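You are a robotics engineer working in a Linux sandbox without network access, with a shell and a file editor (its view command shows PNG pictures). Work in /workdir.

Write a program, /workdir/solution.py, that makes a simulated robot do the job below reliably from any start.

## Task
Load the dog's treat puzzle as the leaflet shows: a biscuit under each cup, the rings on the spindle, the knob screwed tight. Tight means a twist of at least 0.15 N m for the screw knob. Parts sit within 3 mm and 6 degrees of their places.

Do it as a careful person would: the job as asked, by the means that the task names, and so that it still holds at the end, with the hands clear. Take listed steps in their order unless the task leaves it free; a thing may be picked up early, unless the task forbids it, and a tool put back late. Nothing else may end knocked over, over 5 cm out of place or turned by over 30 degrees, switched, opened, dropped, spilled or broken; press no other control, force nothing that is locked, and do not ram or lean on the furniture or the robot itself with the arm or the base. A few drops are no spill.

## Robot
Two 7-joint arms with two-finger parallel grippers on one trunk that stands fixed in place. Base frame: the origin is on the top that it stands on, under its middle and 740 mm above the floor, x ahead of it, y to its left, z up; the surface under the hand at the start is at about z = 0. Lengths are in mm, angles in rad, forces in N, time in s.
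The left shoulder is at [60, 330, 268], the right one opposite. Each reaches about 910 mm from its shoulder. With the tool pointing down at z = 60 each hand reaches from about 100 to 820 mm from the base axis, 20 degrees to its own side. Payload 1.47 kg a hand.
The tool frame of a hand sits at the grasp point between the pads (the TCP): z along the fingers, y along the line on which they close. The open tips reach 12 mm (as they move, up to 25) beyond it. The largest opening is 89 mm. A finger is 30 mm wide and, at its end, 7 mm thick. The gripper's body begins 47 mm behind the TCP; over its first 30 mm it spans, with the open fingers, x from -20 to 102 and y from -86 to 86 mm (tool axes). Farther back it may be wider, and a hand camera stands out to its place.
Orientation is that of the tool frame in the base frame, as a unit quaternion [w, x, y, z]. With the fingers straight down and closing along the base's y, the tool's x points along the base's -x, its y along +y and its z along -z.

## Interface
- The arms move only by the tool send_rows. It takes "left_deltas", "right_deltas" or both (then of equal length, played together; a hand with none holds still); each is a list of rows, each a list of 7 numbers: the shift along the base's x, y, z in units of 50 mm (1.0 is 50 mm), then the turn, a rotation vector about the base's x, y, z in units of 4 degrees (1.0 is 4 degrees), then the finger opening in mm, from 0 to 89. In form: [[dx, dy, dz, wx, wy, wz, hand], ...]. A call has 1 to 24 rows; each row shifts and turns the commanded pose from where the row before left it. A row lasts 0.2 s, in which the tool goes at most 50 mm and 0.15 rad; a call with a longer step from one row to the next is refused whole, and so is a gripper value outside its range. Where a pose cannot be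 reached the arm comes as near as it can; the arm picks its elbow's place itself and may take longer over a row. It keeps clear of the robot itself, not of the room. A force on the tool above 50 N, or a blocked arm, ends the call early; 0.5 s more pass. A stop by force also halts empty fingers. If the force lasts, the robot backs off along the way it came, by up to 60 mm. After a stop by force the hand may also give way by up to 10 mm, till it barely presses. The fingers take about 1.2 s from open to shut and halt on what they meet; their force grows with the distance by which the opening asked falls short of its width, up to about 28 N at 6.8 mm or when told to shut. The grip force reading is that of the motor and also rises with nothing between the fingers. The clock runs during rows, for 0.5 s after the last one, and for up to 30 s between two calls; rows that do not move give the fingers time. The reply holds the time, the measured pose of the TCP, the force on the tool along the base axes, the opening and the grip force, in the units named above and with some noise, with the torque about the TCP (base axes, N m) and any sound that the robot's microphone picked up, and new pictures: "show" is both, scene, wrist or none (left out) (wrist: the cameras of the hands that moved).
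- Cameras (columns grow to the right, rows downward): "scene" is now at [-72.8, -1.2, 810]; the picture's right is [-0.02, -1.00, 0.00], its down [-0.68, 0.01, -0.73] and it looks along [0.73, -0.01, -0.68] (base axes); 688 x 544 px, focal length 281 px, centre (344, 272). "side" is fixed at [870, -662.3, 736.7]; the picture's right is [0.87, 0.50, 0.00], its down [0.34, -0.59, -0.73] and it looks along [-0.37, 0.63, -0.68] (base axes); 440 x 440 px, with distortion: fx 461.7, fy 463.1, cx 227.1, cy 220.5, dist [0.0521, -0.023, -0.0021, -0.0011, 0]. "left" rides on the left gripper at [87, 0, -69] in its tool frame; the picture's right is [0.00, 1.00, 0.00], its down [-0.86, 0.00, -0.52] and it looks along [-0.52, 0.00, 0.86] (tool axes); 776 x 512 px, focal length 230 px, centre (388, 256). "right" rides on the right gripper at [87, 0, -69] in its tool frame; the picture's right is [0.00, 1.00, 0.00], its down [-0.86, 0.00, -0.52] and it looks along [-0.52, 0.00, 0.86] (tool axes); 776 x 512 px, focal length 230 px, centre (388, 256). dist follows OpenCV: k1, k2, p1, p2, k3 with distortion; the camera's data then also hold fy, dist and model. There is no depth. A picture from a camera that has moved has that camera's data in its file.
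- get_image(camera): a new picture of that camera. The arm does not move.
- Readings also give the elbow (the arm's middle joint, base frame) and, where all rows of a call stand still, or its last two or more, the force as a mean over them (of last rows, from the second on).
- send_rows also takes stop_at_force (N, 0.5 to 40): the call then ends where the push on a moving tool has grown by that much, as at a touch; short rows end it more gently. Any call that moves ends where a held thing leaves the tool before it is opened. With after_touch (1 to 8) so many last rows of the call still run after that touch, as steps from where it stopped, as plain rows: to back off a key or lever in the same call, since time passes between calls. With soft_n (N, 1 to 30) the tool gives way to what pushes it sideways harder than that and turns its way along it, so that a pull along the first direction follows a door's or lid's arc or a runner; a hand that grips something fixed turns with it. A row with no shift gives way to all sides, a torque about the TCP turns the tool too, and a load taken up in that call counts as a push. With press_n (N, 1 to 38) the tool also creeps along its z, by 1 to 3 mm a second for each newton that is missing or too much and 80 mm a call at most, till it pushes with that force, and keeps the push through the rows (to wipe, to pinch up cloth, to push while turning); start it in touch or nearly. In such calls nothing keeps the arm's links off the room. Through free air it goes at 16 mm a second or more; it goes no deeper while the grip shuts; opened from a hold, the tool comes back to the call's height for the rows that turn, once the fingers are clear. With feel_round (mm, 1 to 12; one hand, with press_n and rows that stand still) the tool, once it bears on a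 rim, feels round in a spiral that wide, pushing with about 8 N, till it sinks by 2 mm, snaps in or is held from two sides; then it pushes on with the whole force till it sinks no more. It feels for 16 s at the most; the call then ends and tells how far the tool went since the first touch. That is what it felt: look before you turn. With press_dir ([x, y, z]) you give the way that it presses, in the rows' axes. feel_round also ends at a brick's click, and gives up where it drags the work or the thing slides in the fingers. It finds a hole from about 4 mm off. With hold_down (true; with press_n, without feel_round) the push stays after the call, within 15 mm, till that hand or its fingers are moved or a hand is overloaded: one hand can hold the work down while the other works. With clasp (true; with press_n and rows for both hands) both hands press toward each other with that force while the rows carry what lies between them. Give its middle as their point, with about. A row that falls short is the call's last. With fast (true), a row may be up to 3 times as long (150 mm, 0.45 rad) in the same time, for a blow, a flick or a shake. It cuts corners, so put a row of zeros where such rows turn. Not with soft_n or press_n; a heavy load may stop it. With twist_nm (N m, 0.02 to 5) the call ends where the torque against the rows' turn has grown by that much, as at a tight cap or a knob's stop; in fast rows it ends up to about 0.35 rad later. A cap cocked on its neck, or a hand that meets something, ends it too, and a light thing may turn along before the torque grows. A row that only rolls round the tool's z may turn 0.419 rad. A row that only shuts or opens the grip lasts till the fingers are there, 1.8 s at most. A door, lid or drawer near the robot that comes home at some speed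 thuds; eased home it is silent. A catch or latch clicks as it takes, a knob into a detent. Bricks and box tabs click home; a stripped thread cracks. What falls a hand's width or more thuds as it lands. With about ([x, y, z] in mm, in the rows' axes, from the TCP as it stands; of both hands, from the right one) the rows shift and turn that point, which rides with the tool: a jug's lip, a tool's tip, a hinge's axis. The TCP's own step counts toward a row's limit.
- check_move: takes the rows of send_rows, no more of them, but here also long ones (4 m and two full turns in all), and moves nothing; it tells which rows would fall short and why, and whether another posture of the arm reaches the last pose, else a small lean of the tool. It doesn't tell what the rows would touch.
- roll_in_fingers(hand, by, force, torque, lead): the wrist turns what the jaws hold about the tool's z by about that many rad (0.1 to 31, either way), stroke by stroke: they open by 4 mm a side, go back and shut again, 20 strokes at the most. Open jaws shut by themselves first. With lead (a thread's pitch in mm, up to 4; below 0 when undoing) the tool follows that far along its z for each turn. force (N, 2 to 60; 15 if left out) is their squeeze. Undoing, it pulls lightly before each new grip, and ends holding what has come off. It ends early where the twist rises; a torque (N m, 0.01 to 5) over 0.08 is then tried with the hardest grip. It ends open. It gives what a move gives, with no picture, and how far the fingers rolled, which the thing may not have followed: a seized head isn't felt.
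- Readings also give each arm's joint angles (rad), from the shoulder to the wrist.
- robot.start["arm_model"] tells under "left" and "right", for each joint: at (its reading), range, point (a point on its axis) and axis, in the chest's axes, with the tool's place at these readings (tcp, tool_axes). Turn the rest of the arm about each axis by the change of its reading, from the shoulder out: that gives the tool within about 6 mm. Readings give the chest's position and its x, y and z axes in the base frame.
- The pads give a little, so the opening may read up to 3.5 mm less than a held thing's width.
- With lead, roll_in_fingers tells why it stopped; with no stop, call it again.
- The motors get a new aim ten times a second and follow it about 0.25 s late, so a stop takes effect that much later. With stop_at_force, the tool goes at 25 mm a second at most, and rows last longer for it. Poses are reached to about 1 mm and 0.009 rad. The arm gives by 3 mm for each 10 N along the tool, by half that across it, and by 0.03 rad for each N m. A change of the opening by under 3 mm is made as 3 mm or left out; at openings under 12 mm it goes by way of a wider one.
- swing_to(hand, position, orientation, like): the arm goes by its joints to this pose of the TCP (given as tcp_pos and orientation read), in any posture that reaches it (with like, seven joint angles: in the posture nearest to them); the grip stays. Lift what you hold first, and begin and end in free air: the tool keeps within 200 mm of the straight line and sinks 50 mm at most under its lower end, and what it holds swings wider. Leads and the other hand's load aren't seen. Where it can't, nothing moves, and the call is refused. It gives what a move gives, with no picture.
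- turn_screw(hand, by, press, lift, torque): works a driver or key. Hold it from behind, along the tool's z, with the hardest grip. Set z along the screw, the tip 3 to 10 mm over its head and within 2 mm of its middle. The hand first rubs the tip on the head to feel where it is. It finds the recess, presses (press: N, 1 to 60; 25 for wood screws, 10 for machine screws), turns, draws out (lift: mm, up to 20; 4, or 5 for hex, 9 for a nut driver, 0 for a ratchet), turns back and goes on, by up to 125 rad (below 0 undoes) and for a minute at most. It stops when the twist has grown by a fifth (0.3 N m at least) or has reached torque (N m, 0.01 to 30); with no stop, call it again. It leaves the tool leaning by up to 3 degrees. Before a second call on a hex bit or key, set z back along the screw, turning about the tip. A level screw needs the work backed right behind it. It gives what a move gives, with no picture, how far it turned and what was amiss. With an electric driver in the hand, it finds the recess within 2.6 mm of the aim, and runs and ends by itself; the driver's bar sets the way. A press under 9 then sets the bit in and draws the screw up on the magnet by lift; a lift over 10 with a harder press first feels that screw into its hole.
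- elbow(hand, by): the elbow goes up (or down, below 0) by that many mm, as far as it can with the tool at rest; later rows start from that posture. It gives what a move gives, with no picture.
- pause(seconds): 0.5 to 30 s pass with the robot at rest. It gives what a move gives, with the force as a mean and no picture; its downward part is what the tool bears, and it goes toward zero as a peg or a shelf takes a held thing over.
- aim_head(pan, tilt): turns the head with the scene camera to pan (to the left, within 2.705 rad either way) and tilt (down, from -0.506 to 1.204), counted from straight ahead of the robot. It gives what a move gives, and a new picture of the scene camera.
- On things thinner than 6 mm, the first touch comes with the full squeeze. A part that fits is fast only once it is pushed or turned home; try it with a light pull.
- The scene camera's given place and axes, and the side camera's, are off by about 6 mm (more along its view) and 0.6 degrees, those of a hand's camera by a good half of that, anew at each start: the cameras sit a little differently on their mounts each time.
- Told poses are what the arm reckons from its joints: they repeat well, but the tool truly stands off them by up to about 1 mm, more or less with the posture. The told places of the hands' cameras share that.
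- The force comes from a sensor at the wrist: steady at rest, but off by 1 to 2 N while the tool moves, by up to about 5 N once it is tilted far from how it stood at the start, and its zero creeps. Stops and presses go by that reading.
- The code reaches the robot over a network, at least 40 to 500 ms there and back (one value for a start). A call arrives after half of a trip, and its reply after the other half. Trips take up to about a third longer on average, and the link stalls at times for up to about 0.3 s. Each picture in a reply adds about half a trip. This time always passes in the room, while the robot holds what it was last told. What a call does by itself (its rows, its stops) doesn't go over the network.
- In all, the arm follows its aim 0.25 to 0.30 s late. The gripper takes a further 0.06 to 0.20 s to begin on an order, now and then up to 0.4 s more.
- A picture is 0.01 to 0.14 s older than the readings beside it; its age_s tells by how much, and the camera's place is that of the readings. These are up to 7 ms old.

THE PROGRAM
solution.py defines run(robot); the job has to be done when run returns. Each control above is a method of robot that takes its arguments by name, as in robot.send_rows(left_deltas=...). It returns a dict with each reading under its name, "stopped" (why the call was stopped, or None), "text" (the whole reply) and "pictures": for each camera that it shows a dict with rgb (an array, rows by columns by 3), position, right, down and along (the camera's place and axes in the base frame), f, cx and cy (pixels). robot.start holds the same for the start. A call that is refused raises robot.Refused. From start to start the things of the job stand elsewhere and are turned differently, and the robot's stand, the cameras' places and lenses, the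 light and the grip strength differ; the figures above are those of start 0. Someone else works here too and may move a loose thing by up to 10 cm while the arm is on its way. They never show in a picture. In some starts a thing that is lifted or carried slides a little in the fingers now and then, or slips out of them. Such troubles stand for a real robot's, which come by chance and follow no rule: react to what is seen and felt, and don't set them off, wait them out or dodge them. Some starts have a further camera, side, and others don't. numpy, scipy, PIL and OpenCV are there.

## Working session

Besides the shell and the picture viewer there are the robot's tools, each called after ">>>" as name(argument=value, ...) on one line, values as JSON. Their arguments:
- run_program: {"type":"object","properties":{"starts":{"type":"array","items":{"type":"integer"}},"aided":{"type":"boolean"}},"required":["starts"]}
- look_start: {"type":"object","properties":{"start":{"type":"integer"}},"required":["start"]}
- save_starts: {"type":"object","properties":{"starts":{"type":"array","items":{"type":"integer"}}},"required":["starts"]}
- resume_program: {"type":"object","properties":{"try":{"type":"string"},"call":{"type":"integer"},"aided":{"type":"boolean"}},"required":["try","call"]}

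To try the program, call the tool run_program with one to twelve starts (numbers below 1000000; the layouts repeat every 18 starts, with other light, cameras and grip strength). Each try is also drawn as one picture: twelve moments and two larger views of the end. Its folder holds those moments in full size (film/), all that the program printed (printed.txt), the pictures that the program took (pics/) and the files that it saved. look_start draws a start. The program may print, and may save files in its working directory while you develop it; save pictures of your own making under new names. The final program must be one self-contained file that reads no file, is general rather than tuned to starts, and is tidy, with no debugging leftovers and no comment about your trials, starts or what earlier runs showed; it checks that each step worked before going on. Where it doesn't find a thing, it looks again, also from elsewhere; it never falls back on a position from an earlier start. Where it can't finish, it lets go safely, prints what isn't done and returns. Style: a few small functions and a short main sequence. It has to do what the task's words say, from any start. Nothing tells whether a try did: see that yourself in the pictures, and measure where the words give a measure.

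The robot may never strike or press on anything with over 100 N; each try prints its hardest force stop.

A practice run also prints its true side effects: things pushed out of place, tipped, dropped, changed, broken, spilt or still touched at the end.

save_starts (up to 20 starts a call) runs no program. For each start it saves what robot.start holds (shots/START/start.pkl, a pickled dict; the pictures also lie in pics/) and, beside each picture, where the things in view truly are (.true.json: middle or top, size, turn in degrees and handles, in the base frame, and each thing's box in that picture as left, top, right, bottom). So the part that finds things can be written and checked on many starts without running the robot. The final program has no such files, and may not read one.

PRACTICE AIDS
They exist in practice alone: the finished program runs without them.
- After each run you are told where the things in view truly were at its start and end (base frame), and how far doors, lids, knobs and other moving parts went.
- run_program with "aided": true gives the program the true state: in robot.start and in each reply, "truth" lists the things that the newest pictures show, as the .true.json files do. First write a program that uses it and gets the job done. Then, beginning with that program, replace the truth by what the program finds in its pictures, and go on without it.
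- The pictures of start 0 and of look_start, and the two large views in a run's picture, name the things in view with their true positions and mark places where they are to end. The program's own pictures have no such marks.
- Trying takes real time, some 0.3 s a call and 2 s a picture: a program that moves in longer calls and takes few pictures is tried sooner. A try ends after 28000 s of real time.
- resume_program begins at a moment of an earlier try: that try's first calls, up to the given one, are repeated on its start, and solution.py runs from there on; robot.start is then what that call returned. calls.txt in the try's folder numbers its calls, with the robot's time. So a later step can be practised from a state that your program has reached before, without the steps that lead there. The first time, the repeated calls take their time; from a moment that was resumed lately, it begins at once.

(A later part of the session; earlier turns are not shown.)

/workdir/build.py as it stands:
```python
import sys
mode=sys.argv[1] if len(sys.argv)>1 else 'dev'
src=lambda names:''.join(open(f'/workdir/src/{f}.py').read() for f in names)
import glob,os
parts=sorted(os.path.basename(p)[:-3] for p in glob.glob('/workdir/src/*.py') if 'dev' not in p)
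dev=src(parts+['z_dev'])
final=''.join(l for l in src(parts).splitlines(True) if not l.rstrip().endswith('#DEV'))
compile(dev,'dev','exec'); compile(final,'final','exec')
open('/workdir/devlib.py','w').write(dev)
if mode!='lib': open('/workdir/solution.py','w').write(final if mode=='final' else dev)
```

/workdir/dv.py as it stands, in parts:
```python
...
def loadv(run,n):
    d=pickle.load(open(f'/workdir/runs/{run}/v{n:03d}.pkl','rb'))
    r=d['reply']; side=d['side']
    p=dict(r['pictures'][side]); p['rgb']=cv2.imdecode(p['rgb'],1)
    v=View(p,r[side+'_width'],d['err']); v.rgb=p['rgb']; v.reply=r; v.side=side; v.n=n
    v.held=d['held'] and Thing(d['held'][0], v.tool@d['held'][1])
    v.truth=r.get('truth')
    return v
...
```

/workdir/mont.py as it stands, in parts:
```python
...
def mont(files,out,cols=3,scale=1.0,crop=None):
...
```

```bash
cd /workdir && cat src/c_task.py
```

```text
# ---------------------------------------------------------------- the work top

# place: the foot of the part in the board's frame; mouth: the height where it
# enters; proud: how far above its place it may stay till it is screwed down.
Step = namedtuple("Step", "kind place mouth proud", defaults=(0,))
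BISCUITS = [Step("marrow biscuit", (s.x, s.y, BOARD_TOP), BOARD_TOP + 5) for s in SEATS.values()]
CUPS = [Step(f"{c} cup", (s.x, s.y, BOARD_TOP), BOARD_TOP + 8) for c, s in SEATS.items()]
RINGS = [Step(kind, (0, 0, SPINDLE_FOOT + 12 * n), SPINDLE_TOP)
         for n, kind in enumerate(("ring biscuit", "chew ring") * 2)]
KNOB = Step("screw knob", (0, 0, SPINDLE_FOOT + 48), SPINDLE_TOP, 9)
LEAFLET = [*BISCUITS, *CUPS, *RINGS, KNOB]

LOOKOUTS = {"parts tray": (520, 260, 0), "treat tray": (520, -360, 0)}
ELSEWHERE = [(x, y, 0) for x in (450, 650) for y in (-50, -330, 230)]
LEANS = [radians(angle) * level(np.array(way)) for angle in (10, 20) for way in np.arange(8) * pi / 4]


def symmetry(kind):
    """The turn after which a part looks the same, or 0 for a round one."""
    sides = KINDS[kind].shape[0].sides
    return 2 * pi / sides if sides else 0


def resting_poses(kind):
    yaws = np.arange(0, symmetry(kind), radians(9)) if symmetry(kind) else [0]
    return [pose(turn=(0, 0, yaw)) for yaw in yaws]


def locate(views, guess, others, rise=4):
    """The part as the views show it, near the guess or up to rise above it, or None."""
    def likeness(part):
        return np.mean([view.likeness(part, others) for view in views])

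    slack = (3, 3, 3, 3, 3, 6)
    part = fit(views, guess, slack, others)
    if likeness(part) < SURE + 0.1:
        poses = [guess.T] + [guess.turned(lean) for lean in LEANS]
        shifts = grid(span(6, 2), span(6, 2), np.arange(-4, rise + 2, 2))
        found = [fit(views, rough, slack, others)
                 for rough in candidates(views, guess.kind, poses, shifts, others)]
        part = max([part, *found], key=likeness)
    log('   locate', [v.n for v in views], part.kind, part.T[:3, 3], 'moved', between(guess.T, part.T)[0], 'tilt', np.degrees(tilt(part.T)), 'like', [v.likeness(part, others) for v in views], dev_true(part))  #DEV
    return part if likeness(part) > SURE else None


class Bench:
    """What is known of the things on the top, and the two hands that work there."""

    def __init__(self, robot):
        self.hands = Hand(robot, "left"), Hand(robot, "right")
        self.hand = self.hands[0]
        self.board = None
        self.trays, self.loose, self.done = [], [], []

    def use(self, hand):
        """Makes this hand the working one, with the other out of its way."""
        for other in self.hands:
            if other is not hand:
                other.park()
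        self.hand = hand
        return hand

    def look_down_on(self, point, height):
        """A view from straight above, by the working hand if it gets there."""
        hand = self.hand
        if not hand.reaches(hand.viewpoint(point, height)):
            hand = self.use(self.hands[int(point[1] < 0)])
        hand.travel(hand.viewpoint(point, height))
        return hand.look()

    def look_twice(self, point):
        """Two close views, from either side of a point."""
        sides = sorted((point + (0, 45, 0), point - (0, 45, 0)), key=lambda p: -abs(p[1]))
        return [self.look_down_on(side, 150) for side in sides]

    def placed(self, step):
        return Thing(step.kind, self.board.T @ pose(step.place))

    def fixed(self):
        """The board, and the parts that are in their places on it."""
        return [self.board] + [self.placed(step) for step in self.done]

    def around(self, part):
        """Everything that may hide some of this part."""
        parts = self.fixed()[1:] + self.loose
        return [self.board] + [t for t in parts if norm(t.middle - part.middle) > 15]

    def floor(self, points):
        """The height of what lies under these points: the board, a tray or the top."""
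        heights = np.zeros(len(points))
        for thing in [*self.trays, self.board]:
            half, top = (150, BOARD_TOP) if thing is self.board else (85 + thing.shape[0].long, 4)
            heights[(np.abs(apply(inv(thing.T), points)[:, :2]) < (half, 85)).all(1)] = top
        return heights

    def obstacles(self, part):
        """Points on everything but this part."""
        points = [apply(self.board.T, grid(span(150, 6), span(84, 6), [BOARD_TOP]))]
        for thing in self.fixed() + self.trays + self.loose:
            if thing is not part:
                points.append(apply(thing.T, edges(thing.shape, np.array([1e3, 0, 0]))[0]))
        points = np.vstack(points)
        return points[norm(points[:, :2] - part.middle[:2], axis=1) > KINDS[part.kind].width / 2 - 3]

    def track_board(self, views, others=()):
        """Brings the board's pose up to date from pictures of it."""
        others, T = [*self.fixed()[1:], *others], self.board.T
        start = Thing("board", nudged(upright(T), (0, 0, -T[2, 3])))
        board = fit(views, start, (3, 3, 0.7, 0.15, 0.15, 2), others)
        log('   board', views[0].n, board.T[:3, 3], np.degrees(between(start.T, board.T)[1]), 'like', views[0].likeness(board, others))  #DEV
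        if views[0].likeness(board, others) < SURE:
            board = search_board(views[0], T[:3, 3])
        if not board:
            raise Trouble("the puzzle board is not where it was")
        self.board = board

    def note(self, part):
        """Makes this the first of the loose parts, in place of what was thought to be there."""
        self.forget(part)
        self.loose.insert(0, part)

    def forget(self, part):
        self.loose = [t for t in self.loose if norm((t.middle - part.middle)[:2]) > 15]

    def scan(self, view, kind, around):
        """What looks like a loose part of a kind, the likest first; notes the sure ones."""
        spots = grid(span(210, 3), span(210, 3), [0]) + (*around[:2], 0)
        spots[:, 2] = self.floor(spots)
        fixed, found = self.fixed(), []
        for rough in candidates([view], kind, resting_poses(kind), spots, fixed, 8):
            part = fit([view], rough, (3, 3, 2, 0.1, 0.1, 6), fixed)
            likeness = view.likeness(part, fixed)
            if likeness > 0.25: log('   cand', view.n, kind, part.T[:3, 3], likeness, dev_true(part))  #DEV
            if likeness > 0.6 * SURE and all(norm(part.middle - t.middle) > 16 for t in fixed):
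                found.append((likeness, part))
        found.sort(key=lambda entry: entry[0])
        for likeness, part in found:
            if likeness > SURE:
                self.note(part)
        return [part for _, part in found[::-1]]

    def survey(self):
        """Finds the board, the trays and the parts, and calibrates both cameras on the way."""
        around = (500, -50)
        for hand, (name, lookout) in zip(self.hands, LOOKOUTS.items()):
            self.board = calibrate(self.use(hand), around)
            around = self.board.T[:3, 3]
            view = self.look_down_on(lookout, 200)
            self.trays += filter(None, [search_tray(view, name, lookout)])
            for kind in dict.fromkeys(step.kind for step in LEAFLET):
                if ("biscuit" in kind) == (name == "treat tray"):
                    self.scan(view, kind, lookout)

    def guesses(self, kind):
        """Where a part may be: as last seen, then near there, then anywhere on the top."""
        known = [t for t in self.loose if t.kind == kind][:1]
        yield from known
        for lookout in [*(t.middle for t in known), *LOOKOUTS.values(), *ELSEWHERE]:
            yield from self.scan(self.look_down_on(lookout, 200), kind, lookout)[:3]

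    def find(self, kind):
        """A loose part of this kind, freshly seen from two sides, and these views."""
        for guess in self.guesses(kind):
            self.loose = [t for t in self.loose if t is not guess]
            views = self.look_twice(guess.middle)
            part = locate(views, guess, self.around(guess))
            if part:
                if tilt(part.T) < radians(6):
                    part = fit(views, Thing(kind, upright(part.T)), (3, 3, 3, 0.1, 0.1, 6), self.around(part))
                self.note(part)
                self.trays = [track_tray(views[0], tray) if norm(tray.middle - part.middle) < 200
                              else tray for tray in self.trays]
                return part, views
        raise Trouble(f"no {kind} is to be seen")


# ---------------------------------------------------------------- picking

# aside: the tool's offset along its x; spare: how much wider than the part it opens.
Grasp = namedtuple("Grasp", "yaw pitch aside spare", defaults=(0, 0, 14))


def grasp_pose(part, grasp):
    kind = KINDS[part.kind]
    height = kind.hold + (15 - grasp.aside) * np.sin(grasp.pitch)
    tips = tool_pose(apply(part.T, (0, 0, height)), grasp.yaw, grasp.pitch)
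    return tips @ pose((grasp.aside, 0, -tip(kind.width)))


def grasp_cost(part, grasp, obstacles):
    """Low for a deep and central grasp that keeps the hand clear of the obstacles."""
    width = KINDS[part.kind].width
    x, y, z = apply(inv(grasp_pose(part, grasp)), obstacles).T
    end, half, gap = tip(width), (width + grasp.spare) / 2, 50
    for back, front, side, low in ((-15, 15, half + 7, end), (-15, 15, half + 14, end - 14),
                                   (-19, 19, half + 30, end - 37), (-20, 102, 86, -47)):
        out = np.array([np.maximum(back - x, x - front), np.abs(y) - side, z - low])
        gap = np.min(norm(np.maximum(out, 0), axis=0) + np.minimum(out.max(0), 0), initial=gap)
    grasp_cost.gap = gap  #DEV
    shallow = (15 - grasp.aside) * np.sin(grasp.pitch)
    return (10 * np.exp(-gap / 3) + (grasp.aside / 12) ** 2 + (14 - grasp.spare) / 10
            + 3 * grasp.pitch + np.exp(shallow - 4))


def goal_poses(bench, step):
    """The poses of a part in its place that are as good as each other."""
    yaws = np.arange(0, 2 * pi - 1e-6, symmetry(step.kind) or radians(15))
    return [bench.board.T @ pose(step.place, (0, 0, yaw)) for yaw in yaws]


def routes(bench, step, part, grasp):
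    """The hands and goals that this grasp allows, with how awkward each is."""
    start = grasp_pose(part, grasp)
    for hand in bench.hands:
        for goal in goal_poses(bench, step) if hand.reaches(start) else ():
            end = goal @ inv(part.T) @ start
            if hand.reaches(end):
                turns = [wrap(hand.yaw(T) - hand.outward(T[:3, 3])) for T in (start, end)]
                yield 0.3 * norm(turns) ** 2 + 0.5 * (hand.sign * part.middle[1] < -20), hand, goal


def plan(bench, step, part):
    """The best hand, grasp and goal for bringing the part to its place."""
    obstacles = bench.obstacles(part)
    obstacles = obstacles[(norm(obstacles - part.middle, axis=1) < 160) & (obstacles[:, 2] > part.T[2, 3] + 1)]
    plans = []
    styles = [s for s in grid(span(20, 5), (7, 14)) if abs(s[0]) <= 10 + KINDS[part.kind].width / 5]
    for yaw, pitch in radians(grid(np.arange(0, 360, 5), (0, 10, 20, 28))):
        route = min(routes(bench, step, part, Grasp(yaw, pitch)), key=lambda r: r[0], default=None)
        if route:
            grasps = [Grasp(yaw, pitch, *more) for more in styles]
            plans += [(route[0] + grasp_cost(part, g, obstacles), route[1], g, route[2]) for g in grasps]
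    if not plans:
        raise Trouble(f"the {part.kind} is out of reach")
    best = min(plans, key=lambda entry: entry[0]); grasp_cost(part, best[2], obstacles); log('  plan', best[0], best[1].side, np.degrees(best[2][:2]), best[2][2:], 'gap', grasp_cost.gap)  #DEV
    return min(plans, key=lambda entry: entry[0])[1:]


def reach_for(bench, part, views, grasp):
    """Lowers the open fingers round a part; gives the part as it was seen on the way."""
    hand = bench.hand
    hand.opening = KINDS[part.kind].width + grasp.spare
    ready = nudged(grasp_pose(part, grasp), (0, 0, 26))
    hand.travel(ready)
    if hand.feel(ready, 4) > 3:
        raise Trouble(f"something is in the way of the {part.kind}")
    view = hand.look()
    others = bench.around(part)
    seen = fit([*views, view], part, (3, 3, 3, 0.1, 0.1, 6), others)
    log('  pre', view.n, seen.T[:3, 3], between(part.T, seen.T)[0], 'like', view.likeness(seen, others), dev_true(seen))  #DEV
    if view.likeness(seen, others) < 0.6 * SURE:
        raise Trouble(f"the {part.kind} is not where it was")
    goal = grasp_pose(seen, grasp)
    hand.move(nudged(goal, (0, 0, 24)))
    if hand.feel(goal) > 2.5:
        raise Trouble(f"the fingers met something beside the {part.kind}")
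    return seen


def pick(bench, part, views, grasp):
    hand = bench.hand
    seen = reach_for(bench, part, views, grasp)
    hand.grip(part.kind)
    T = inv(hand.tool) @ seen.T
    T = nudged(T, (0, -T[1, 3], 0), np.cross(T[:3, 2], T[:3, 2] * (1, 0, 1)))   # the jaws centre it
    hand.held, hand.source = Thing(part.kind, T), seen.T
    bench.forget(part)
    log('  grip', hand.width, hand.squeeze, hand.held.T[:3, 3], hand.reply[hand.side + '_contact_force'])  #DEV
    if not hand.grips():
        raise Trouble(f"the fingers missed the {part.kind}")


# ---------------------------------------------------------------- placing

def watch_held(hand, view):
    """Follows the held part where it slid in the fingers."""
    axes, expected = view.tool[:3, :3], hand.carried()
    slack = (0.1, 0.5, 2, 0.5, 2, 2)
    part = fit([view], expected, slack, axes=axes)
    near = part  #DEV
    swivels = [expected.turned(angle * axes[:, 1]) for angle in radians(span(24, 4))]
    for rough in candidates([view], part.kind, swivels, np.outer(span(10, 0.7), axes[:, 2])):
        slid = fit([view], rough, slack, axes=axes)
        if view.likeness(slid) > view.likeness(part) + 0.08:
            part = slid
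    shift, turn = between(expected.T, part.T)
    log('   held', view.n, shift @ axes, np.degrees(turn @ axes), 'like', view.likeness(near), view.likeness(part), 'w', hand.width, hand.squeeze, dev_held(hand))  #DEV
    if norm(shift) > 1.5 or norm(turn) > radians(4):
        hand.held = Thing(part.kind, inv(view.tool) @ part.T)


def seating_pose(bench, step):
    """The tool's pose that puts the held part in its place, with the least turn."""
    T = upright(bench.hand.carried().T)
    if symmetry(step.kind):
        spin = min((between(T, goal)[1] for goal in goal_poses(bench, step)), key=norm)
        T = nudged(T, turn=(0, 0, spin[2]))
    T[:3, 3] = bench.placed(step).T[:3, 3]
    return T @ inv(bench.hand.held.T)


def line_up(bench, step):
    """Brings the held part to just above its place, by sight; gives the pose to end at."""
    hand = bench.hand
    for _ in range(3):
        view = hand.look()
        watch_held(hand, view)
        bench.track_board([view], [hand.carried()])
        seated = seating_pose(bench, step)
        hover = nudged(seated, (0, 0, step.mouth - step.place[2] + 5))
        shift, turn = between(hand.tool, hover)
        log('   off', shift, np.degrees(turn))  #DEV
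        if norm(shift[:2]) < 0.6 and abs(shift[2]) < 2 and norm(turn) < radians(0.8):
            break
        hand.move(nudged(hover, (0, 0, max(0, -shift[2]))))
        if shift[2] < -2:
            hand.feel(hover, 4)
    return seated


def insert(bench, step):
    """Lowers the held part till it bears in its place."""
    hand = bench.hand

    def blocked(seated):
        hand.feel(nudged(seated, (0, 0, -2)))
        log('  insert gap', hand.tool[2, 3] - seated[2, 3], between(hand.tool, seated)[0], hand.reply[hand.side + '_contact_force'], hand.width, hand.squeeze)  #DEV
        return hand.tool[2, 3] - seated[2, 3] > step.proud + 3.5

    for _ in range(3):
        seated = line_up(bench, step)
        if not blocked(seated):
            return
        if "biscuit" not in step.kind:
            hand.rest(2, press_n=4, feel_round=3, press_dir=[0, 0, -1])
            log('  felt', hand.reply['text'].split('head pan')[1].split('\n')[1:])  #DEV
            seated[:2, 3] = hand.tool[:2, 3]
            if not blocked(seated):
                return
        hand.move(nudged(hand.tool, (0, 0, 4)))
    raise Trouble(f"the {step.kind} does not go in")


def headroom(bench, part, goal):
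    """The height at which a part is carried clear of what stands near its way."""
    points = bench.obstacles(part)
    way = np.linspace(part.T[:2, 3], goal[:2, 3], 30)
    near = norm(points[:, None, :2] - way, axis=2).min(1) < KINDS[part.kind].width / 2 + 45
    return np.max(points[near, 2], initial=30) + 15


def load(bench, step):
    """Brings a part from where it lies to its place."""
    part, views = bench.find(step.kind)
    hand, grasp, goal = plan(bench, step, part)
    bench.use(hand)
    pick(bench, part, views, grasp)
    hand.travel(goal @ inv(hand.held.T), headroom(bench, part, goal))
    insert(bench, step)
    hand.let_go()


def empty_hand(bench):
    """Sets a held part back where it came from, or notes where it was lost."""
    hand = bench.hand
    if hand.held:
        if hand.grips():
            back = hand.source @ inv(hand.held.T)
            hand.travel(back)
            if hand.feel(nudged(back, (0, 0, 8)), 4) < 3:
                hand.feel(nudged(back, (0, 0, -2)))
        bench.loose.insert(0, hand.carried())
        hand.let_go(7)


def in_place(bench, step):
    """Whether the step's part is seen in its place. One that sits askew is noted as loose."""
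    views = bench.look_twice(bench.placed(step).middle)
    bench.track_board(views, [bench.placed(step)])
    expected = bench.placed(step)
    guess = Thing(step.kind, nudged(expected.T, (0, 0, step.proud)))
    part = locate(views, guess, bench.around(guess), step.mouth - step.place[2])
    if not part:
        return False
    shift = part.middle - expected.middle
    log('  check', shift, np.degrees(tilt(part.T)))  #DEV
    if norm(shift[:2]) < 2.8 and -3 < shift[2] < 1.2 * step.proud + 2.5 and tilt(part.T) < radians(5):
        bench.forget(part)
        return True
    bench.note(part)
    return False


def complete(bench, step):
    for _ in range(5):
        log('STEP', step.kind, step.place, _, 't', bench.hand.reply['clock'], 'j1', [h.reply[h.side + '_joint angles'][0] for h in bench.hands])  #DEV
        try:
            load(bench, step)
        except Trouble as trouble:
            print(f"Trying again, as {trouble}.")
            log('TROUBLE', trouble, bench.hand.tool[:3, 3]); dev_truth(bench.hand, step.kind)  #DEV
            empty_hand(bench)
        if in_place(bench, step):
            return bench.done.append(step)
    raise Trouble(f"the {step.kind} could not be put in its place")


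# ---------------------------------------------------------------- the knob

TIGHT = 0.2             # N m


def bears_twist(hand):
    """Grips the knob and turns it on in small steps; tells whether it then bears TIGHT."""
    slack = hand.twist
    hand.grip(KNOB.kind)
    for _ in range(15):
        hand.send([(np.zeros(3), (0, 0, radians(-0.8)))] + [(np.zeros(3), np.zeros(3))] * 2)
        log('  twist', hand.twist - slack, hand.reply[hand.side + '_contact_force'], np.degrees(hand.yaw(hand.tool)), hand.width)  #DEV
        if hand.twist - slack > TIGHT:
            return True
    return False


def screw_down(bench):
    """Turns the knob till it stops; tells whether it is tight."""
    views = bench.look_twice(bench.placed(KNOB).middle)
    guess = Thing(KNOB.kind, nudged(bench.placed(KNOB).T, (0, 0, 6)))
    knob = locate(views, guess, bench.around(guess), 8)
    if not knob:
        raise Trouble("the screw knob is not on the spindle")
    hand = bench.use(bench.hands[int(knob.middle[1] < 0)])
    reach_for(bench, Thing(KNOB.kind, upright(knob.T)), views, Grasp(hand.outward(knob.middle)))
    for _ in range(5):
        reply = hand.read(hand.robot.roll_in_fingers(hand=hand.side, by=25, force=15, torque=TIGHT, lead=1.75))
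        log('  roll', hand.tool[:3, 3], reply[hand.side + '_moment'], hand.width, reply['stopped'], reply['text'].split('head pan')[1].split('\n')[1:])  #DEV
        if reply["stopped"]:
            break
    tight = bears_twist(hand)
    hand.let_go()
    return tight


def tighten(bench):
    for _ in range(3):
        if screw_down(bench) and in_place(bench, KNOB._replace(proud=0)):
            return
    raise Trouble("the screw knob does not get tight")


# ---------------------------------------------------------------- the job

def clear_hands(bench):
    for retreat in (lambda: empty_hand(bench), *(hand.park for hand in bench.hands)):
        try:
            retreat()
        except (Trouble, bench.hand.robot.Refused) as trouble:
            print(f"While clearing the hands: {trouble}.")


def run(robot):
    bench = Bench(robot)
    try:
        bench.survey()
        for step in LEAFLET:
            complete(bench, step)
        tighten(bench)
        for step in CUPS:
            if not in_place(bench, step):
                bench.done.remove(step)
                complete(bench, step)
        print("The puzzle is loaded and its knob is tight.")
    except (Trouble, robot.Refused) as trouble:
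        left = [step.kind for step in LEAFLET if step not in bench.done]
        print(f"Stopped, as {trouble}. Not done: {', '.join(left + ['the knob checked tight'])}.")
    clear_hands(bench)
    log('END', bench.hand.reply['clock'])  #DEV
```

```bash
cd /workdir && ls runs | tail -20; cat dv.py mont.py t2.py; echo; tail -40 runs/016_start12/log.txt; cat runs/016_start12/printed.txt
```

```text
012_start9
013_start1
013_start4
013_start7
013_start9
014_start4
014_start9
015_start9
016_start1
016_start11
016_start12
016_start13
016_start14
016_start15
016_start16
016_start17
016_start3
016_start7
016_start8
016_start9
import pickle, cv2, numpy as np, importlib, sys
import devlib as S
from devlib import *
from mont import mont
def loadv(run,n):
    d=pickle.load(open(f'/workdir/runs/{run}/v{n:03d}.pkl','rb'))
    r=d['reply']; side=d['side']
    p=dict(r['pictures'][side]); p['rgb']=cv2.imdecode(p['rgb'],1)
    v=View(p,r[side+'_width'],d['err']); v.rgb=p['rgb']; v.reply=r; v.side=side; v.n=n
    v.held=d['held'] and Thing(d['held'][0], v.tool@d['held'][1])
    v.truth=r.get('truth')
    return v
def overlay(v,things,centre=None,half=70,z=5,others=(),cols=((255,0,0),(0,255,0),(0,255,255),(255,255,0))):
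    c=v.project(things[0].middle if centre is None else np.array(centre,float))
    x0,y0=int(c[0]-half),int(c[1]-half)
    M=np.array([[z,0,-x0*z+(z-1)/2],[0,z,-y0*z+(z-1)/2]],float)
    im=cv2.warpAffine(v.rgb,M,(2*half*z,2*half*z),flags=cv2.INTER_CUBIC)
    for t,col in zip(things,cols*5):
        if t is None: continue
        pts,_=v.outline(t,others)
        for p in v.project(pts):
            q=M@np.r_[p,1]
            cv2.circle(im,(int(round(q[0])),int(round(q[1]))),1,col,-1)
    cv2.putText(im,f'v{v.n}',(5,20),0,0.6,(255,255,255),2)
    return im
import sys,numpy as np
from PIL import Image
def mont(files,out,cols=3,scale=1.0,crop=None):
    ims=[Image.open(f).convert('RGB') if isinstance(f,str) else Image.fromarray(f) for f in files]
    if crop: ims=[i.crop(crop) for i in ims]
    ims=[i.resize((int(i.width*scale),int(i.height*scale)),Image.LANCZOS) for i in ims]
    w=max(i.width for i in ims);h=max(i.height for i in ims)
    rows=(len(ims)+cols-1)//cols
    M=Image.new('RGB',(w*cols,h*rows))
    for k,i in enumerate(ims): M.paste(i,((k%cols)*w,(k//cols)*h))
    M.save(out)
import pickle,glob,sys,numpy as np
np.set_printoptions(precision=2,suppress=True,linewidth=200)
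for f in sorted(glob.glob(f'runs/{sys.argv[1]}/v*.pkl'))[int(sys.argv[2]):int(sys.argv[3])]:
    d=pickle.load(open(f,'rb')); r=d['reply']; s=d['side']
    if s==sys.argv[4]: print(f[-7:-4],np.array(r[s+'_tcp_pos']).round(),np.array(r[s+'_joint angles']),np.array(r[s+'_elbow']).round())

  plan 0.02 right [170.00 0.00] (0.00 14.00) gap 34.44
  pre v89 [529.47 -432.65 3.79] [-0.14 0.05 -0.50] like 0.79 TRUE [-0.47 -0.35 0.21] tilt 0
   squeeze 39.30 41.60 5.00
  grip 41.60 5.00 [-0.18 0.00 25.73] (-0.80 0.00 0.30)
   held v90 [-0.02 0.13 -0.20] [0.03 0.82 -0.01] like 0.51 0.51 w 41.60 4.90 TRUE [0.02 0.08 -0.29] tilt 0
   board v90 [543.09 -83.44 0.35] [0.08 -0.01 0.02] like 0.58
   off [0.21 0.43 -9.26] [0.01 0.21 -0.00]
   held v91 [-0.02 0.11 -0.52] [0.01 0.71 -0.00] like 0.50 0.50 w 41.60 5.30 TRUE [0.23 0.08 -0.40] tilt 0
   board v91 [542.71 -83.61 -0.17] [0.04 0.02 0.06] like 0.58
   off [-0.95 -0.62 -0.66] [0.01 0.22 0.00]
   held v92 [-0.02 0.07 -0.26] [0.00 0.67 -0.00] like 0.50 0.50 w 41.60 4.80 TRUE [-0.32 0.25 -0.35] tilt 0
   board v92 [542.57 -83.49 0.02] [0.04 -0.00 0.09] like 0.54
   off [0.29 0.13 -0.53] [-0.05 -0.29 0.00]
   stop stopped in row 16 (right hand): the force on the tool changed by as much as was asked; the [542.74 -83.64 76.52] (-0.70 -0.10 0.50)
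  insert gap 0.26 [-0.00 0.20 -0.26] (-0.70 -0.10 0.50) 41.60 4.70
   board v93 [542.34 -84.09 -0.05] [-0.04 0.09 0.28] like 0.72
   locate (v93 v94) ring biscuit [542.88 -83.44 50.89] moved [0.46 0.61 0.43] tilt 0.78 like (0.76 0.75) TRUE [0.05 -0.54 0.12] tilt 0
  check [0.53 0.59 0.43] 0.78
STEP chew ring (0 0 62.50) 0 t 631.90 j1 (0.21 0.71)
   locate (v95 v96) chew ring [586.01 218.09 2.99] moved [-1.04 -0.20 0.24] tilt 1.78 like (0.88 0.88) TRUE [0.05 0.09 1.01] tilt 0
   tray v95 parts tray [549.20 223.30 0.00] 0.00 0.83
  plan 0.06 left [175.00 0.00] (0.00 14.00) gap 17.01
  pre v97 [586.03 217.92 2.11] [0.12 0.12 -0.94] like 0.67 TRUE [-0.03 0.08 1.89] tilt 0
  grip 47.20 13.70 [0.89 0.00 25.43] (-0.30 0.30 0.30)
   held v98 [-0.01 0.18 -0.64] [0.07 -0.88 0.01] like 0.71 0.71 w 47.20 13.50 TRUE [0.79 1.96 -2.45] tilt 0
   board v98 [543.40 -83.93 -0.06] [0.00 0.06 -0.41] like 0.83
   off [0.80 0.05 -9.51] [0.18 0.34 -0.00]
   held v99 [-0.01 0.20 -0.64] [0.07 -0.87 0.01] like 0.70 0.70 w 47.20 14.10 TRUE [0.48 2.00 -2.39] tilt 1
   board v99 [543.32 -83.89 -0.20] [0.05 0.02 -0.04] like 0.84
   off [-0.70 -0.62 0.27] [-0.35 -0.05 0.00]
   held v100 [-0.01 0.17 -0.64] [0.08 -0.87 0.01] like 0.70 0.70 w 47.20 14.00 TRUE [0.05 1.37 -1.71] tilt 0
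   board v100 [543.38 -83.96 -0.07] [0.03 0.03 0.02] like 0.85
   off [0.47 -0.08 -0.25] [0.14 -0.11 0.00]
   stop stopped in row 10 (left hand): the force on the tool changed by as much as was asked; the  [542.44 -84.14 113.25] (0.00 0.80 0.00)
  insert gap 25.38 [0.47 0.62 -25.38] (0.00 0.80 0.00) 47.20 13.70
   stop stopped in row 2 (left hand): it sank and bears again, or is held from two sides; the comm [536.74 -80.44 85.95] (0.30 0.60 1.20)
  felt (stopped in row 2 (left hand): it sank and bears again, or is held from two sides; the commanded pose is now the measured one)
  insert gap -1.82 [0.10 0.20 1.82] (-0.10 0.00 1.20) 49.70 23.10
   board v101 [541.92 -83.24 -0.14] [-0.03 -0.02 -0.13] like 0.38
END 709.00
Stopped, as the puzzle board is not where it was. Not done: chew ring, screw knob, the knob checked tight.
```

```bash
cd /workdir && sed -n 1,110p runs/016_start8/log.txt | cut -c1-220; cat runs/016_start8/printed.txt
```

```text
calib v1 ([483.66 -43.24 -3.22] 0.78)
calib v2 ([482.64 -45.06 -3.11] 0.81)
calib v3 ([484.11 -47.00 -2.98] 0.77)
calib v4 ([486.49 -47.25 -2.82] 0.79)
calibrated [-2.75 -0.08 -3.33] [-0.10 0.10 0.25] board [485.18 -44.86] 23.92 rms [0.17 0.08 0.14 0.10]
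calibrated [-2.75 -0.09 -3.32] [-0.10 0.10 0.25] board [485.18 -44.86] 23.91 rms [0.16 0.09 0.14 0.11]
calibrated [-2.75 -0.09 -3.32] [-0.10 0.10 0.25] board [485.18 -44.86] 23.91 rms [0.16 0.09 0.14 0.11]
   tray v5 parts tray [524.00 273.40 0.00] 0.50 0.84
   cand v5 red cup [481.33 176.73 3.58] 0.75 TRUE [-1.33 0.27 0.42] tilt 0
   cand v5 yellow cup [483.46 241.79 4.15] 0.71 TRUE [-1.46 0.21 -0.15] tilt 0
   cand v5 yellow cup [566.04 51.86 22.37] 0.42 TRUE [-84.04 190.13 -18.37] tilt 0
   cand v5 green cup [485.03 306.61 3.48] 0.74 TRUE [-1.04 0.39 0.52] tilt 0
   cand v5 blue cup [487.13 371.77 3.73] 0.78 TRUE [-3.13 -0.76 0.27] tilt 0
   cand v5 blue cup [471.96 383.34 2.89] 0.42 TRUE [12.04 -12.34 1.11] tilt 0
   cand v5 chew ring [559.94 266.48 3.34] 0.85 TRUE [-0.93 -0.48 0.66] tilt 0
   cand v5 chew ring [557.43 184.36 3.07] 0.83 TRUE [-1.43 -0.36 0.93] tilt 0
   cand v5 screw knob [562.45 352.55 3.22] 0.71 TRUE [-1.45 -0.55 0.78] tilt 0
calib v6 ([481.84 -39.48 3.78] 0.78)
calib v7 ([487.53 -40.16 3.93] 0.79)
calib v8 ([489.99 -45.51 3.79] 0.77)
calib v9 ([487.24 -49.75 3.71] 0.81)
calibrated [0.18 2.84 6.23] [-0.05 0.02 0.03] board [484.09 -44.84] 24.19 rms [0.03 0.10 0.05 0.06]
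calibrated [0.19 2.82 6.22] [-0.05 0.02 0.03] board [484.09 -44.84] 24.18 rms [0.03 0.10 0.04 0.06]
calibrated [0.19 2.82 6.22] [-0.05 0.02 0.03] board [484.09 -44.84] 24.18 rms [0.03 0.10 0.04 0.06]
   tray v10 treat tray [505.90 -338.60 0.00] -0.50 0.98
   cand v10 marrow biscuit [550.18 -410.75 4.08] 0.76 TRUE [-1.18 -0.25 -0.08] tilt 0
   cand v10 marrow biscuit [546.97 -360.86 4.18] 0.76 TRUE [-0.97 -0.14 -0.18] tilt 0
   cand v10 marrow biscuit [543.68 -311.08 4.24] 0.78 TRUE [-0.68 0.08 -0.24] tilt 0
   cand v10 marrow biscuit [540.36 -261.03 4.11] 0.80 TRUE [-0.36 0.02 -0.11] tilt 0
   cand v10 marrow biscuit [477.85 -391.31 3.98] 0.38 TRUE [71.15 -19.69 0.02] tilt 0
   cand v10 marrow biscuit [475.81 -368.91 3.64] 0.39 TRUE [70.19 7.91 0.36] tilt 0
   cand v10 marrow biscuit [475.77 -300.30 3.88] 0.44 TRUE [67.23 -10.70 0.12] tilt 0
   cand v10 ring biscuit [475.15 -380.56 2.43] 0.82 TRUE [-0.15 0.56 1.57] tilt 0
   cand v10 ring biscuit [470.39 -300.36 3.19] 0.86 TRUE [-0.39 -0.64 0.81] tilt 0
STEP marrow biscuit (-98 42 20.60) 0 t 71.80 j1 (0.46 0.52)
   locate (v11 v12) marrow biscuit [540.88 -261.25 4.10] moved [0.52 -0.23 -0.02] tilt 1.13 like (0.72 0.69) TRUE [-1.02 0.11 -0.09] tilt 0
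   tray v11 treat tray [505.90 -337.90 0.00] 0.00 0.94
  plan 0.30 right [235.00 0.00] (0.00 14.00) gap 14.64
  pre v13 [541.16 -261.07 4.03] [0.09 -0.01 0.04] like 0.71 TRUE [-1.16 0.07 -0.03] tilt 0
   squeeze 17.30 19.60 6.20
  grip 19.60 6.20 [0.21 0.00 36.40] (0.00 0.30 0.40)
   held v14 [-0.00 -0.12 -0.52] [0.02 -0.42 0.00] like 0.49 0.49 w 19.60 6.30 TRUE [-0.54 -0.54 -0.21] tilt 0
   board v14 [484.13 -44.22 -0.11] [-0.04 0.14 -0.02] like 0.79
   off [-0.24 0.88 -13.04] [0.13 -0.11 -0.00]
   held v15 [0.00 -0.10 -0.52] [-0.01 -0.35 -0.00] like 0.52 0.52 w 19.60 6.50 TRUE [-0.98 -0.45 0.39] tilt 0
   board v15 [484.06 -44.12 -0.01] [-0.10 0.10 0.06] like 0.79
   off [-0.54 0.49 -0.61] [0.13 -0.10 -0.00]
   held v16 [0.00 -0.10 -0.54] [-0.02 -0.44 -0.00] like 0.51 0.51 w 19.60 5.80 TRUE [-0.96 -0.40 -0.04] tilt 0
   board v16 [483.94 -44.01 -0.01] [-0.09 0.08 0.00] like 0.78
   off [0.52 -0.30 -0.23] [-0.15 0.21 0.00]
   stop stopped in row 11 (right hand): the force on the tool changed by as much as was asked; the [377.63 -45.91 57.33] (-0.10 0.10 0.40)
  insert gap 0.20 [-0.45 -0.21 -0.20] (-0.10 0.10 0.40) 19.60 6.60
   board v17 [484.02 -44.10 0.35] [-0.00 0.04 -0.07] like 0.79
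   locate (v17 v18) marrow biscuit [377.95 -46.05 21.53] moved [0.53 -0.16 0.50] tilt 1.03 like (0.62 0.71) TRUE [-0.77 0.07 -0.52] tilt 0
  check [0.34 -0.18 0.50] 1.03
STEP marrow biscuit (98 42 20.60) 0 t 118.30 j1 (0.46 0.95)
   locate (v19 v20) marrow biscuit [543.96 -311.11 3.96] moved [0.28 -0.03 -0.28] tilt 0.40 like (0.78 0.75) TRUE [-1.02 0.14 0.04] tilt 0
   tray v19 treat tray [506.60 -338.60 0.00] 0.00 0.89
  plan 0.33 right [135.00 0.00] (0.00 14.00) gap 13.49
  pre v21 [544.15 -311.12 3.86] [0.12 0.03 -0.08] like 0.72 TRUE [-1.15 0.12 0.14] tilt 0
   squeeze 17.30 19.60 5.40
  grip 19.60 5.40 [-0.18 0.00 34.28] (0.00 0.20 0.30)
   held v22 [-0.00 0.04 -0.66] [0.03 -0.66 0.00] like 0.42 0.42 w 19.60 6.30 TRUE [-0.54 0.22 -0.49] tilt 1
   board v22 [484.61 -45.07 0.20] [0.07 0.02 -0.03] like 0.79
   off [0.79 -1.22 -53.63] [0.02 0.44 0.00]
   held v23 [0.00 -0.05 -0.47] [0.02 -0.19 0.00] like 0.44 0.44 w 19.60 5.60 TRUE [-0.85 -0.49 0.13] tilt 0
   board v23 [484.62 -45.16 0.15] [-0.03 -0.00 0.06] like 0.82
   off [-0.19 0.14 -0.42] [0.05 -0.06 0.00]
  insert gap 0.35 [0.07 -0.21 -0.35] (0.20 0.30 2.20) 19.60 5.80
   board v24 [484.28 -45.09 0.10] [-0.04 0.01 -0.08] like 0.69
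   locate (v24 v25) marrow biscuit [555.98 26.37 20.09] moved [-0.59 -6.92 -0.54] tilt 19.79 like (0.00 0.58) TRUE [1.11 3.24 1.50] tilt 0
STEP marrow biscuit (98 42 20.60) 1 t 165.40 j1 (0.46 0.76)
   locate (v26 v27) marrow biscuit [546.90 -361.16 4.11] moved [-0.07 -0.30 -0.07] tilt 0.58 like (0.74 0.73) TRUE [-0.98 0.09 -0.11] tilt 0
   tray v26 treat tray [505.90 -338.60 0.00] 0.50 0.90
  plan 0.28 right [135.00 0.00] (0.00 14.00) gap 13.70
  pre v28 [547.10 -361.06 3.98] [0.11 0.02 -0.07] like 0.70 TRUE [-1.10 0.06 0.02] tilt 0
   squeeze 17.30 19.60 5.50
  grip 19.60 5.50 [0.20 0.00 35.56] (-0.10 0.20 0.10)
   held v29 [-0.01 0.09 -1.28] [0.00 -0.33 0.00] like 0.45 0.45 w 19.60 5.50 TRUE [-1.79 0.31 -0.01] tilt 0
   board v29 [484.49 -44.82 0.25] [0.05 0.03 0.04] like 0.76
   off [-0.41 0.25 -53.10] [-0.07 0.10 0.00]
   stop stopped in row 14 (right hand): the force on the tool changed by as much as was asked; the [556.73 34.09 76.13] (0.00 0.10 1.40)
   held v30 [0.00 0.08 -1.00] [0.02 0.10 -0.00] like 0.42 0.42 w 19.60 5.80 TRUE [-1.79 0.18 -0.31] tilt 1
   board v30 [484.57 -45.10 0.15] [0.01 -0.00 0.00] like 0.77
   off [-0.43 0.08 -9.93] [-0.07 0.09 0.00]
   stop stopped in row 3 (right hand): the force on the tool changed by as much as was asked; the  [556.53 33.59 76.03] (-0.10 0.10 1.10)
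   held v31 [-0.00 0.47 -1.37] [0.05 -0.27 0.00] like 0.41 0.41 w 19.60 5.70 TRUE [-1.21 0.00 -0.44] tilt 1
   board v31 [484.53 -45.06 0.16] [0.01 -0.01 -0.01] like 0.77
   off [-0.11 -0.38 -9.77] [-0.08 0.12 0.00]
   stop stopped in row 3 (right hand): the force on the tool changed by as much as was asked; the  [555.53 33.09 75.53] (-0.40 0.20 0.80)
   stop stopped in row 3 (right hand): the force on the tool changed by as much as was asked; the  [556.33 33.19 75.33] (-0.20 0.20 1.40)
  insert gap 18.99 [0.27 0.01 -18.99] (-0.20 0.20 1.40) 19.60 5.20
   held v32 [-0.00 0.25 -1.88] [0.06 0.06 0.00] like 0.40 0.40 w 19.60 5.20 TRUE [-1.72 0.03 -0.76] tilt 1
   board v32 [484.54 -44.96 0.12] [0.02 -0.00 -0.02] like 0.77
   off [0.36 0.56 -14.37] [-0.06 0.05 0.00]
   stop stopped in row 4 (right hand): the force on the tool changed by as much as was asked; the  [557.13 34.19 75.03] (-0.20 0.00 0.80)
   held v33 [0.00 0.17 -0.58] [0.01 -0.29 0.00] like 0.36 0.36 w 19.60 5.80 TRUE [-2.03 -0.32 0.49] tilt 1
   board v33 [484.55 -45.09 0.17] [0.01 0.00 0.02] like 0.78
   off [-0.96 -0.67 -10.71] [-0.08 0.06 -0.00]
   stop stopped in row 3 (right hand): the force on the tool changed by as much as was asked; the  [556.33 32.89 74.53] (-0.20 0.00 0.80)
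   held v34 [-0.00 0.20 -0.98] [0.00 0.38 0.00] like 0.36 0.36 w 19.60 5.10 TRUE [-1.99 -0.42 -0.04] tilt 1
   board v34 [484.62 -45.13 0.01] [0.01 0.00 0.03] like 0.78
   off [0.84 0.43 -10.33] [-0.10 -0.43 0.00]
   stop stopped in row 3 (right hand): the force on the tool changed by as much as was asked; the  [556.73 33.69 74.13] (-0.10 0.10 0.80)
   stop stopped in row 3 (right hand): the force on the tool changed by as much as was asked; the  [557.13 33.99 74.13] (-0.10 0.30 1.00)
  insert gap 19.84 [-0.63 -0.58 -19.84] (-0.10 0.30 1.00) 19.60 5.40
   held v35 [-0.00 0.13 -1.45] [0.01 0.04 -0.00] like 0.33 0.33 w 19.60 5.60 TRUE [-1.59 -0.45 -0.46] tilt 1
   board v35 [484.63 -45.07 0.11] [0.02 -0.00 -0.04] like 0.77
   off [-0.59 -0.30 -13.80] [-0.10 0.08 -0.00]
   stop stopped in row 3 (right hand): the force on the tool changed by as much as was asked; the  [555.83 33.09 74.03] (-0.20 0.20 0.70)
Trying again, as the marrow biscuit does not go in.
Trying again, as the marrow biscuit does not go in.
Trying again, as the marrow biscuit does not go in.
Trying again, as the marrow biscuit does not go in.
Stopped, as the marrow biscuit could not be put in its place. Not done: marrow biscuit, marrow biscuit, marrow biscuit, red cup, yellow cup, green cup, blue cup, ring biscuit, chew ring, ring biscuit, chew ring, screw knob, the knob checked tight.
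```

```bash
cd /workdir && cat > t_a.py <<'E'
from dv import *
ims=[]
for n in (24,25,38):
    v=loadv('016_start8',n)
    ims.append(v.rgb)
mont(ims,'view/a.png',cols=2,scale=1.2)
ims=[]
for n in (97,98,100,101,102):
    v=loadv('016_start12',n)
    ims.append(v.rgb)
mont(ims,'view/b.png',cols=2,scale=1.0)
E
python3 build.py lib; python3 t_a.py; ls runs/016_start12 | grep -v pkl; tail -12 runs/016_start12/calls.txt | cut -c1-250
```

```text
calls.txt
film
film.png
log.txt
pics
printed.txt
solution.py
316 673.0 s send_rows
317 674.0 s send_rows
318 677.1 s send_rows
319 694.1 s send_rows
320 695.0 s send_rows
321 696.3 s send_rows
322 697.6 s send_rows
323 698.9 s send_rows
324 699.8 s send_rows
325 701.6 s send_rows
326 702.5 s send_rows
327 709.0 s send_rows
```

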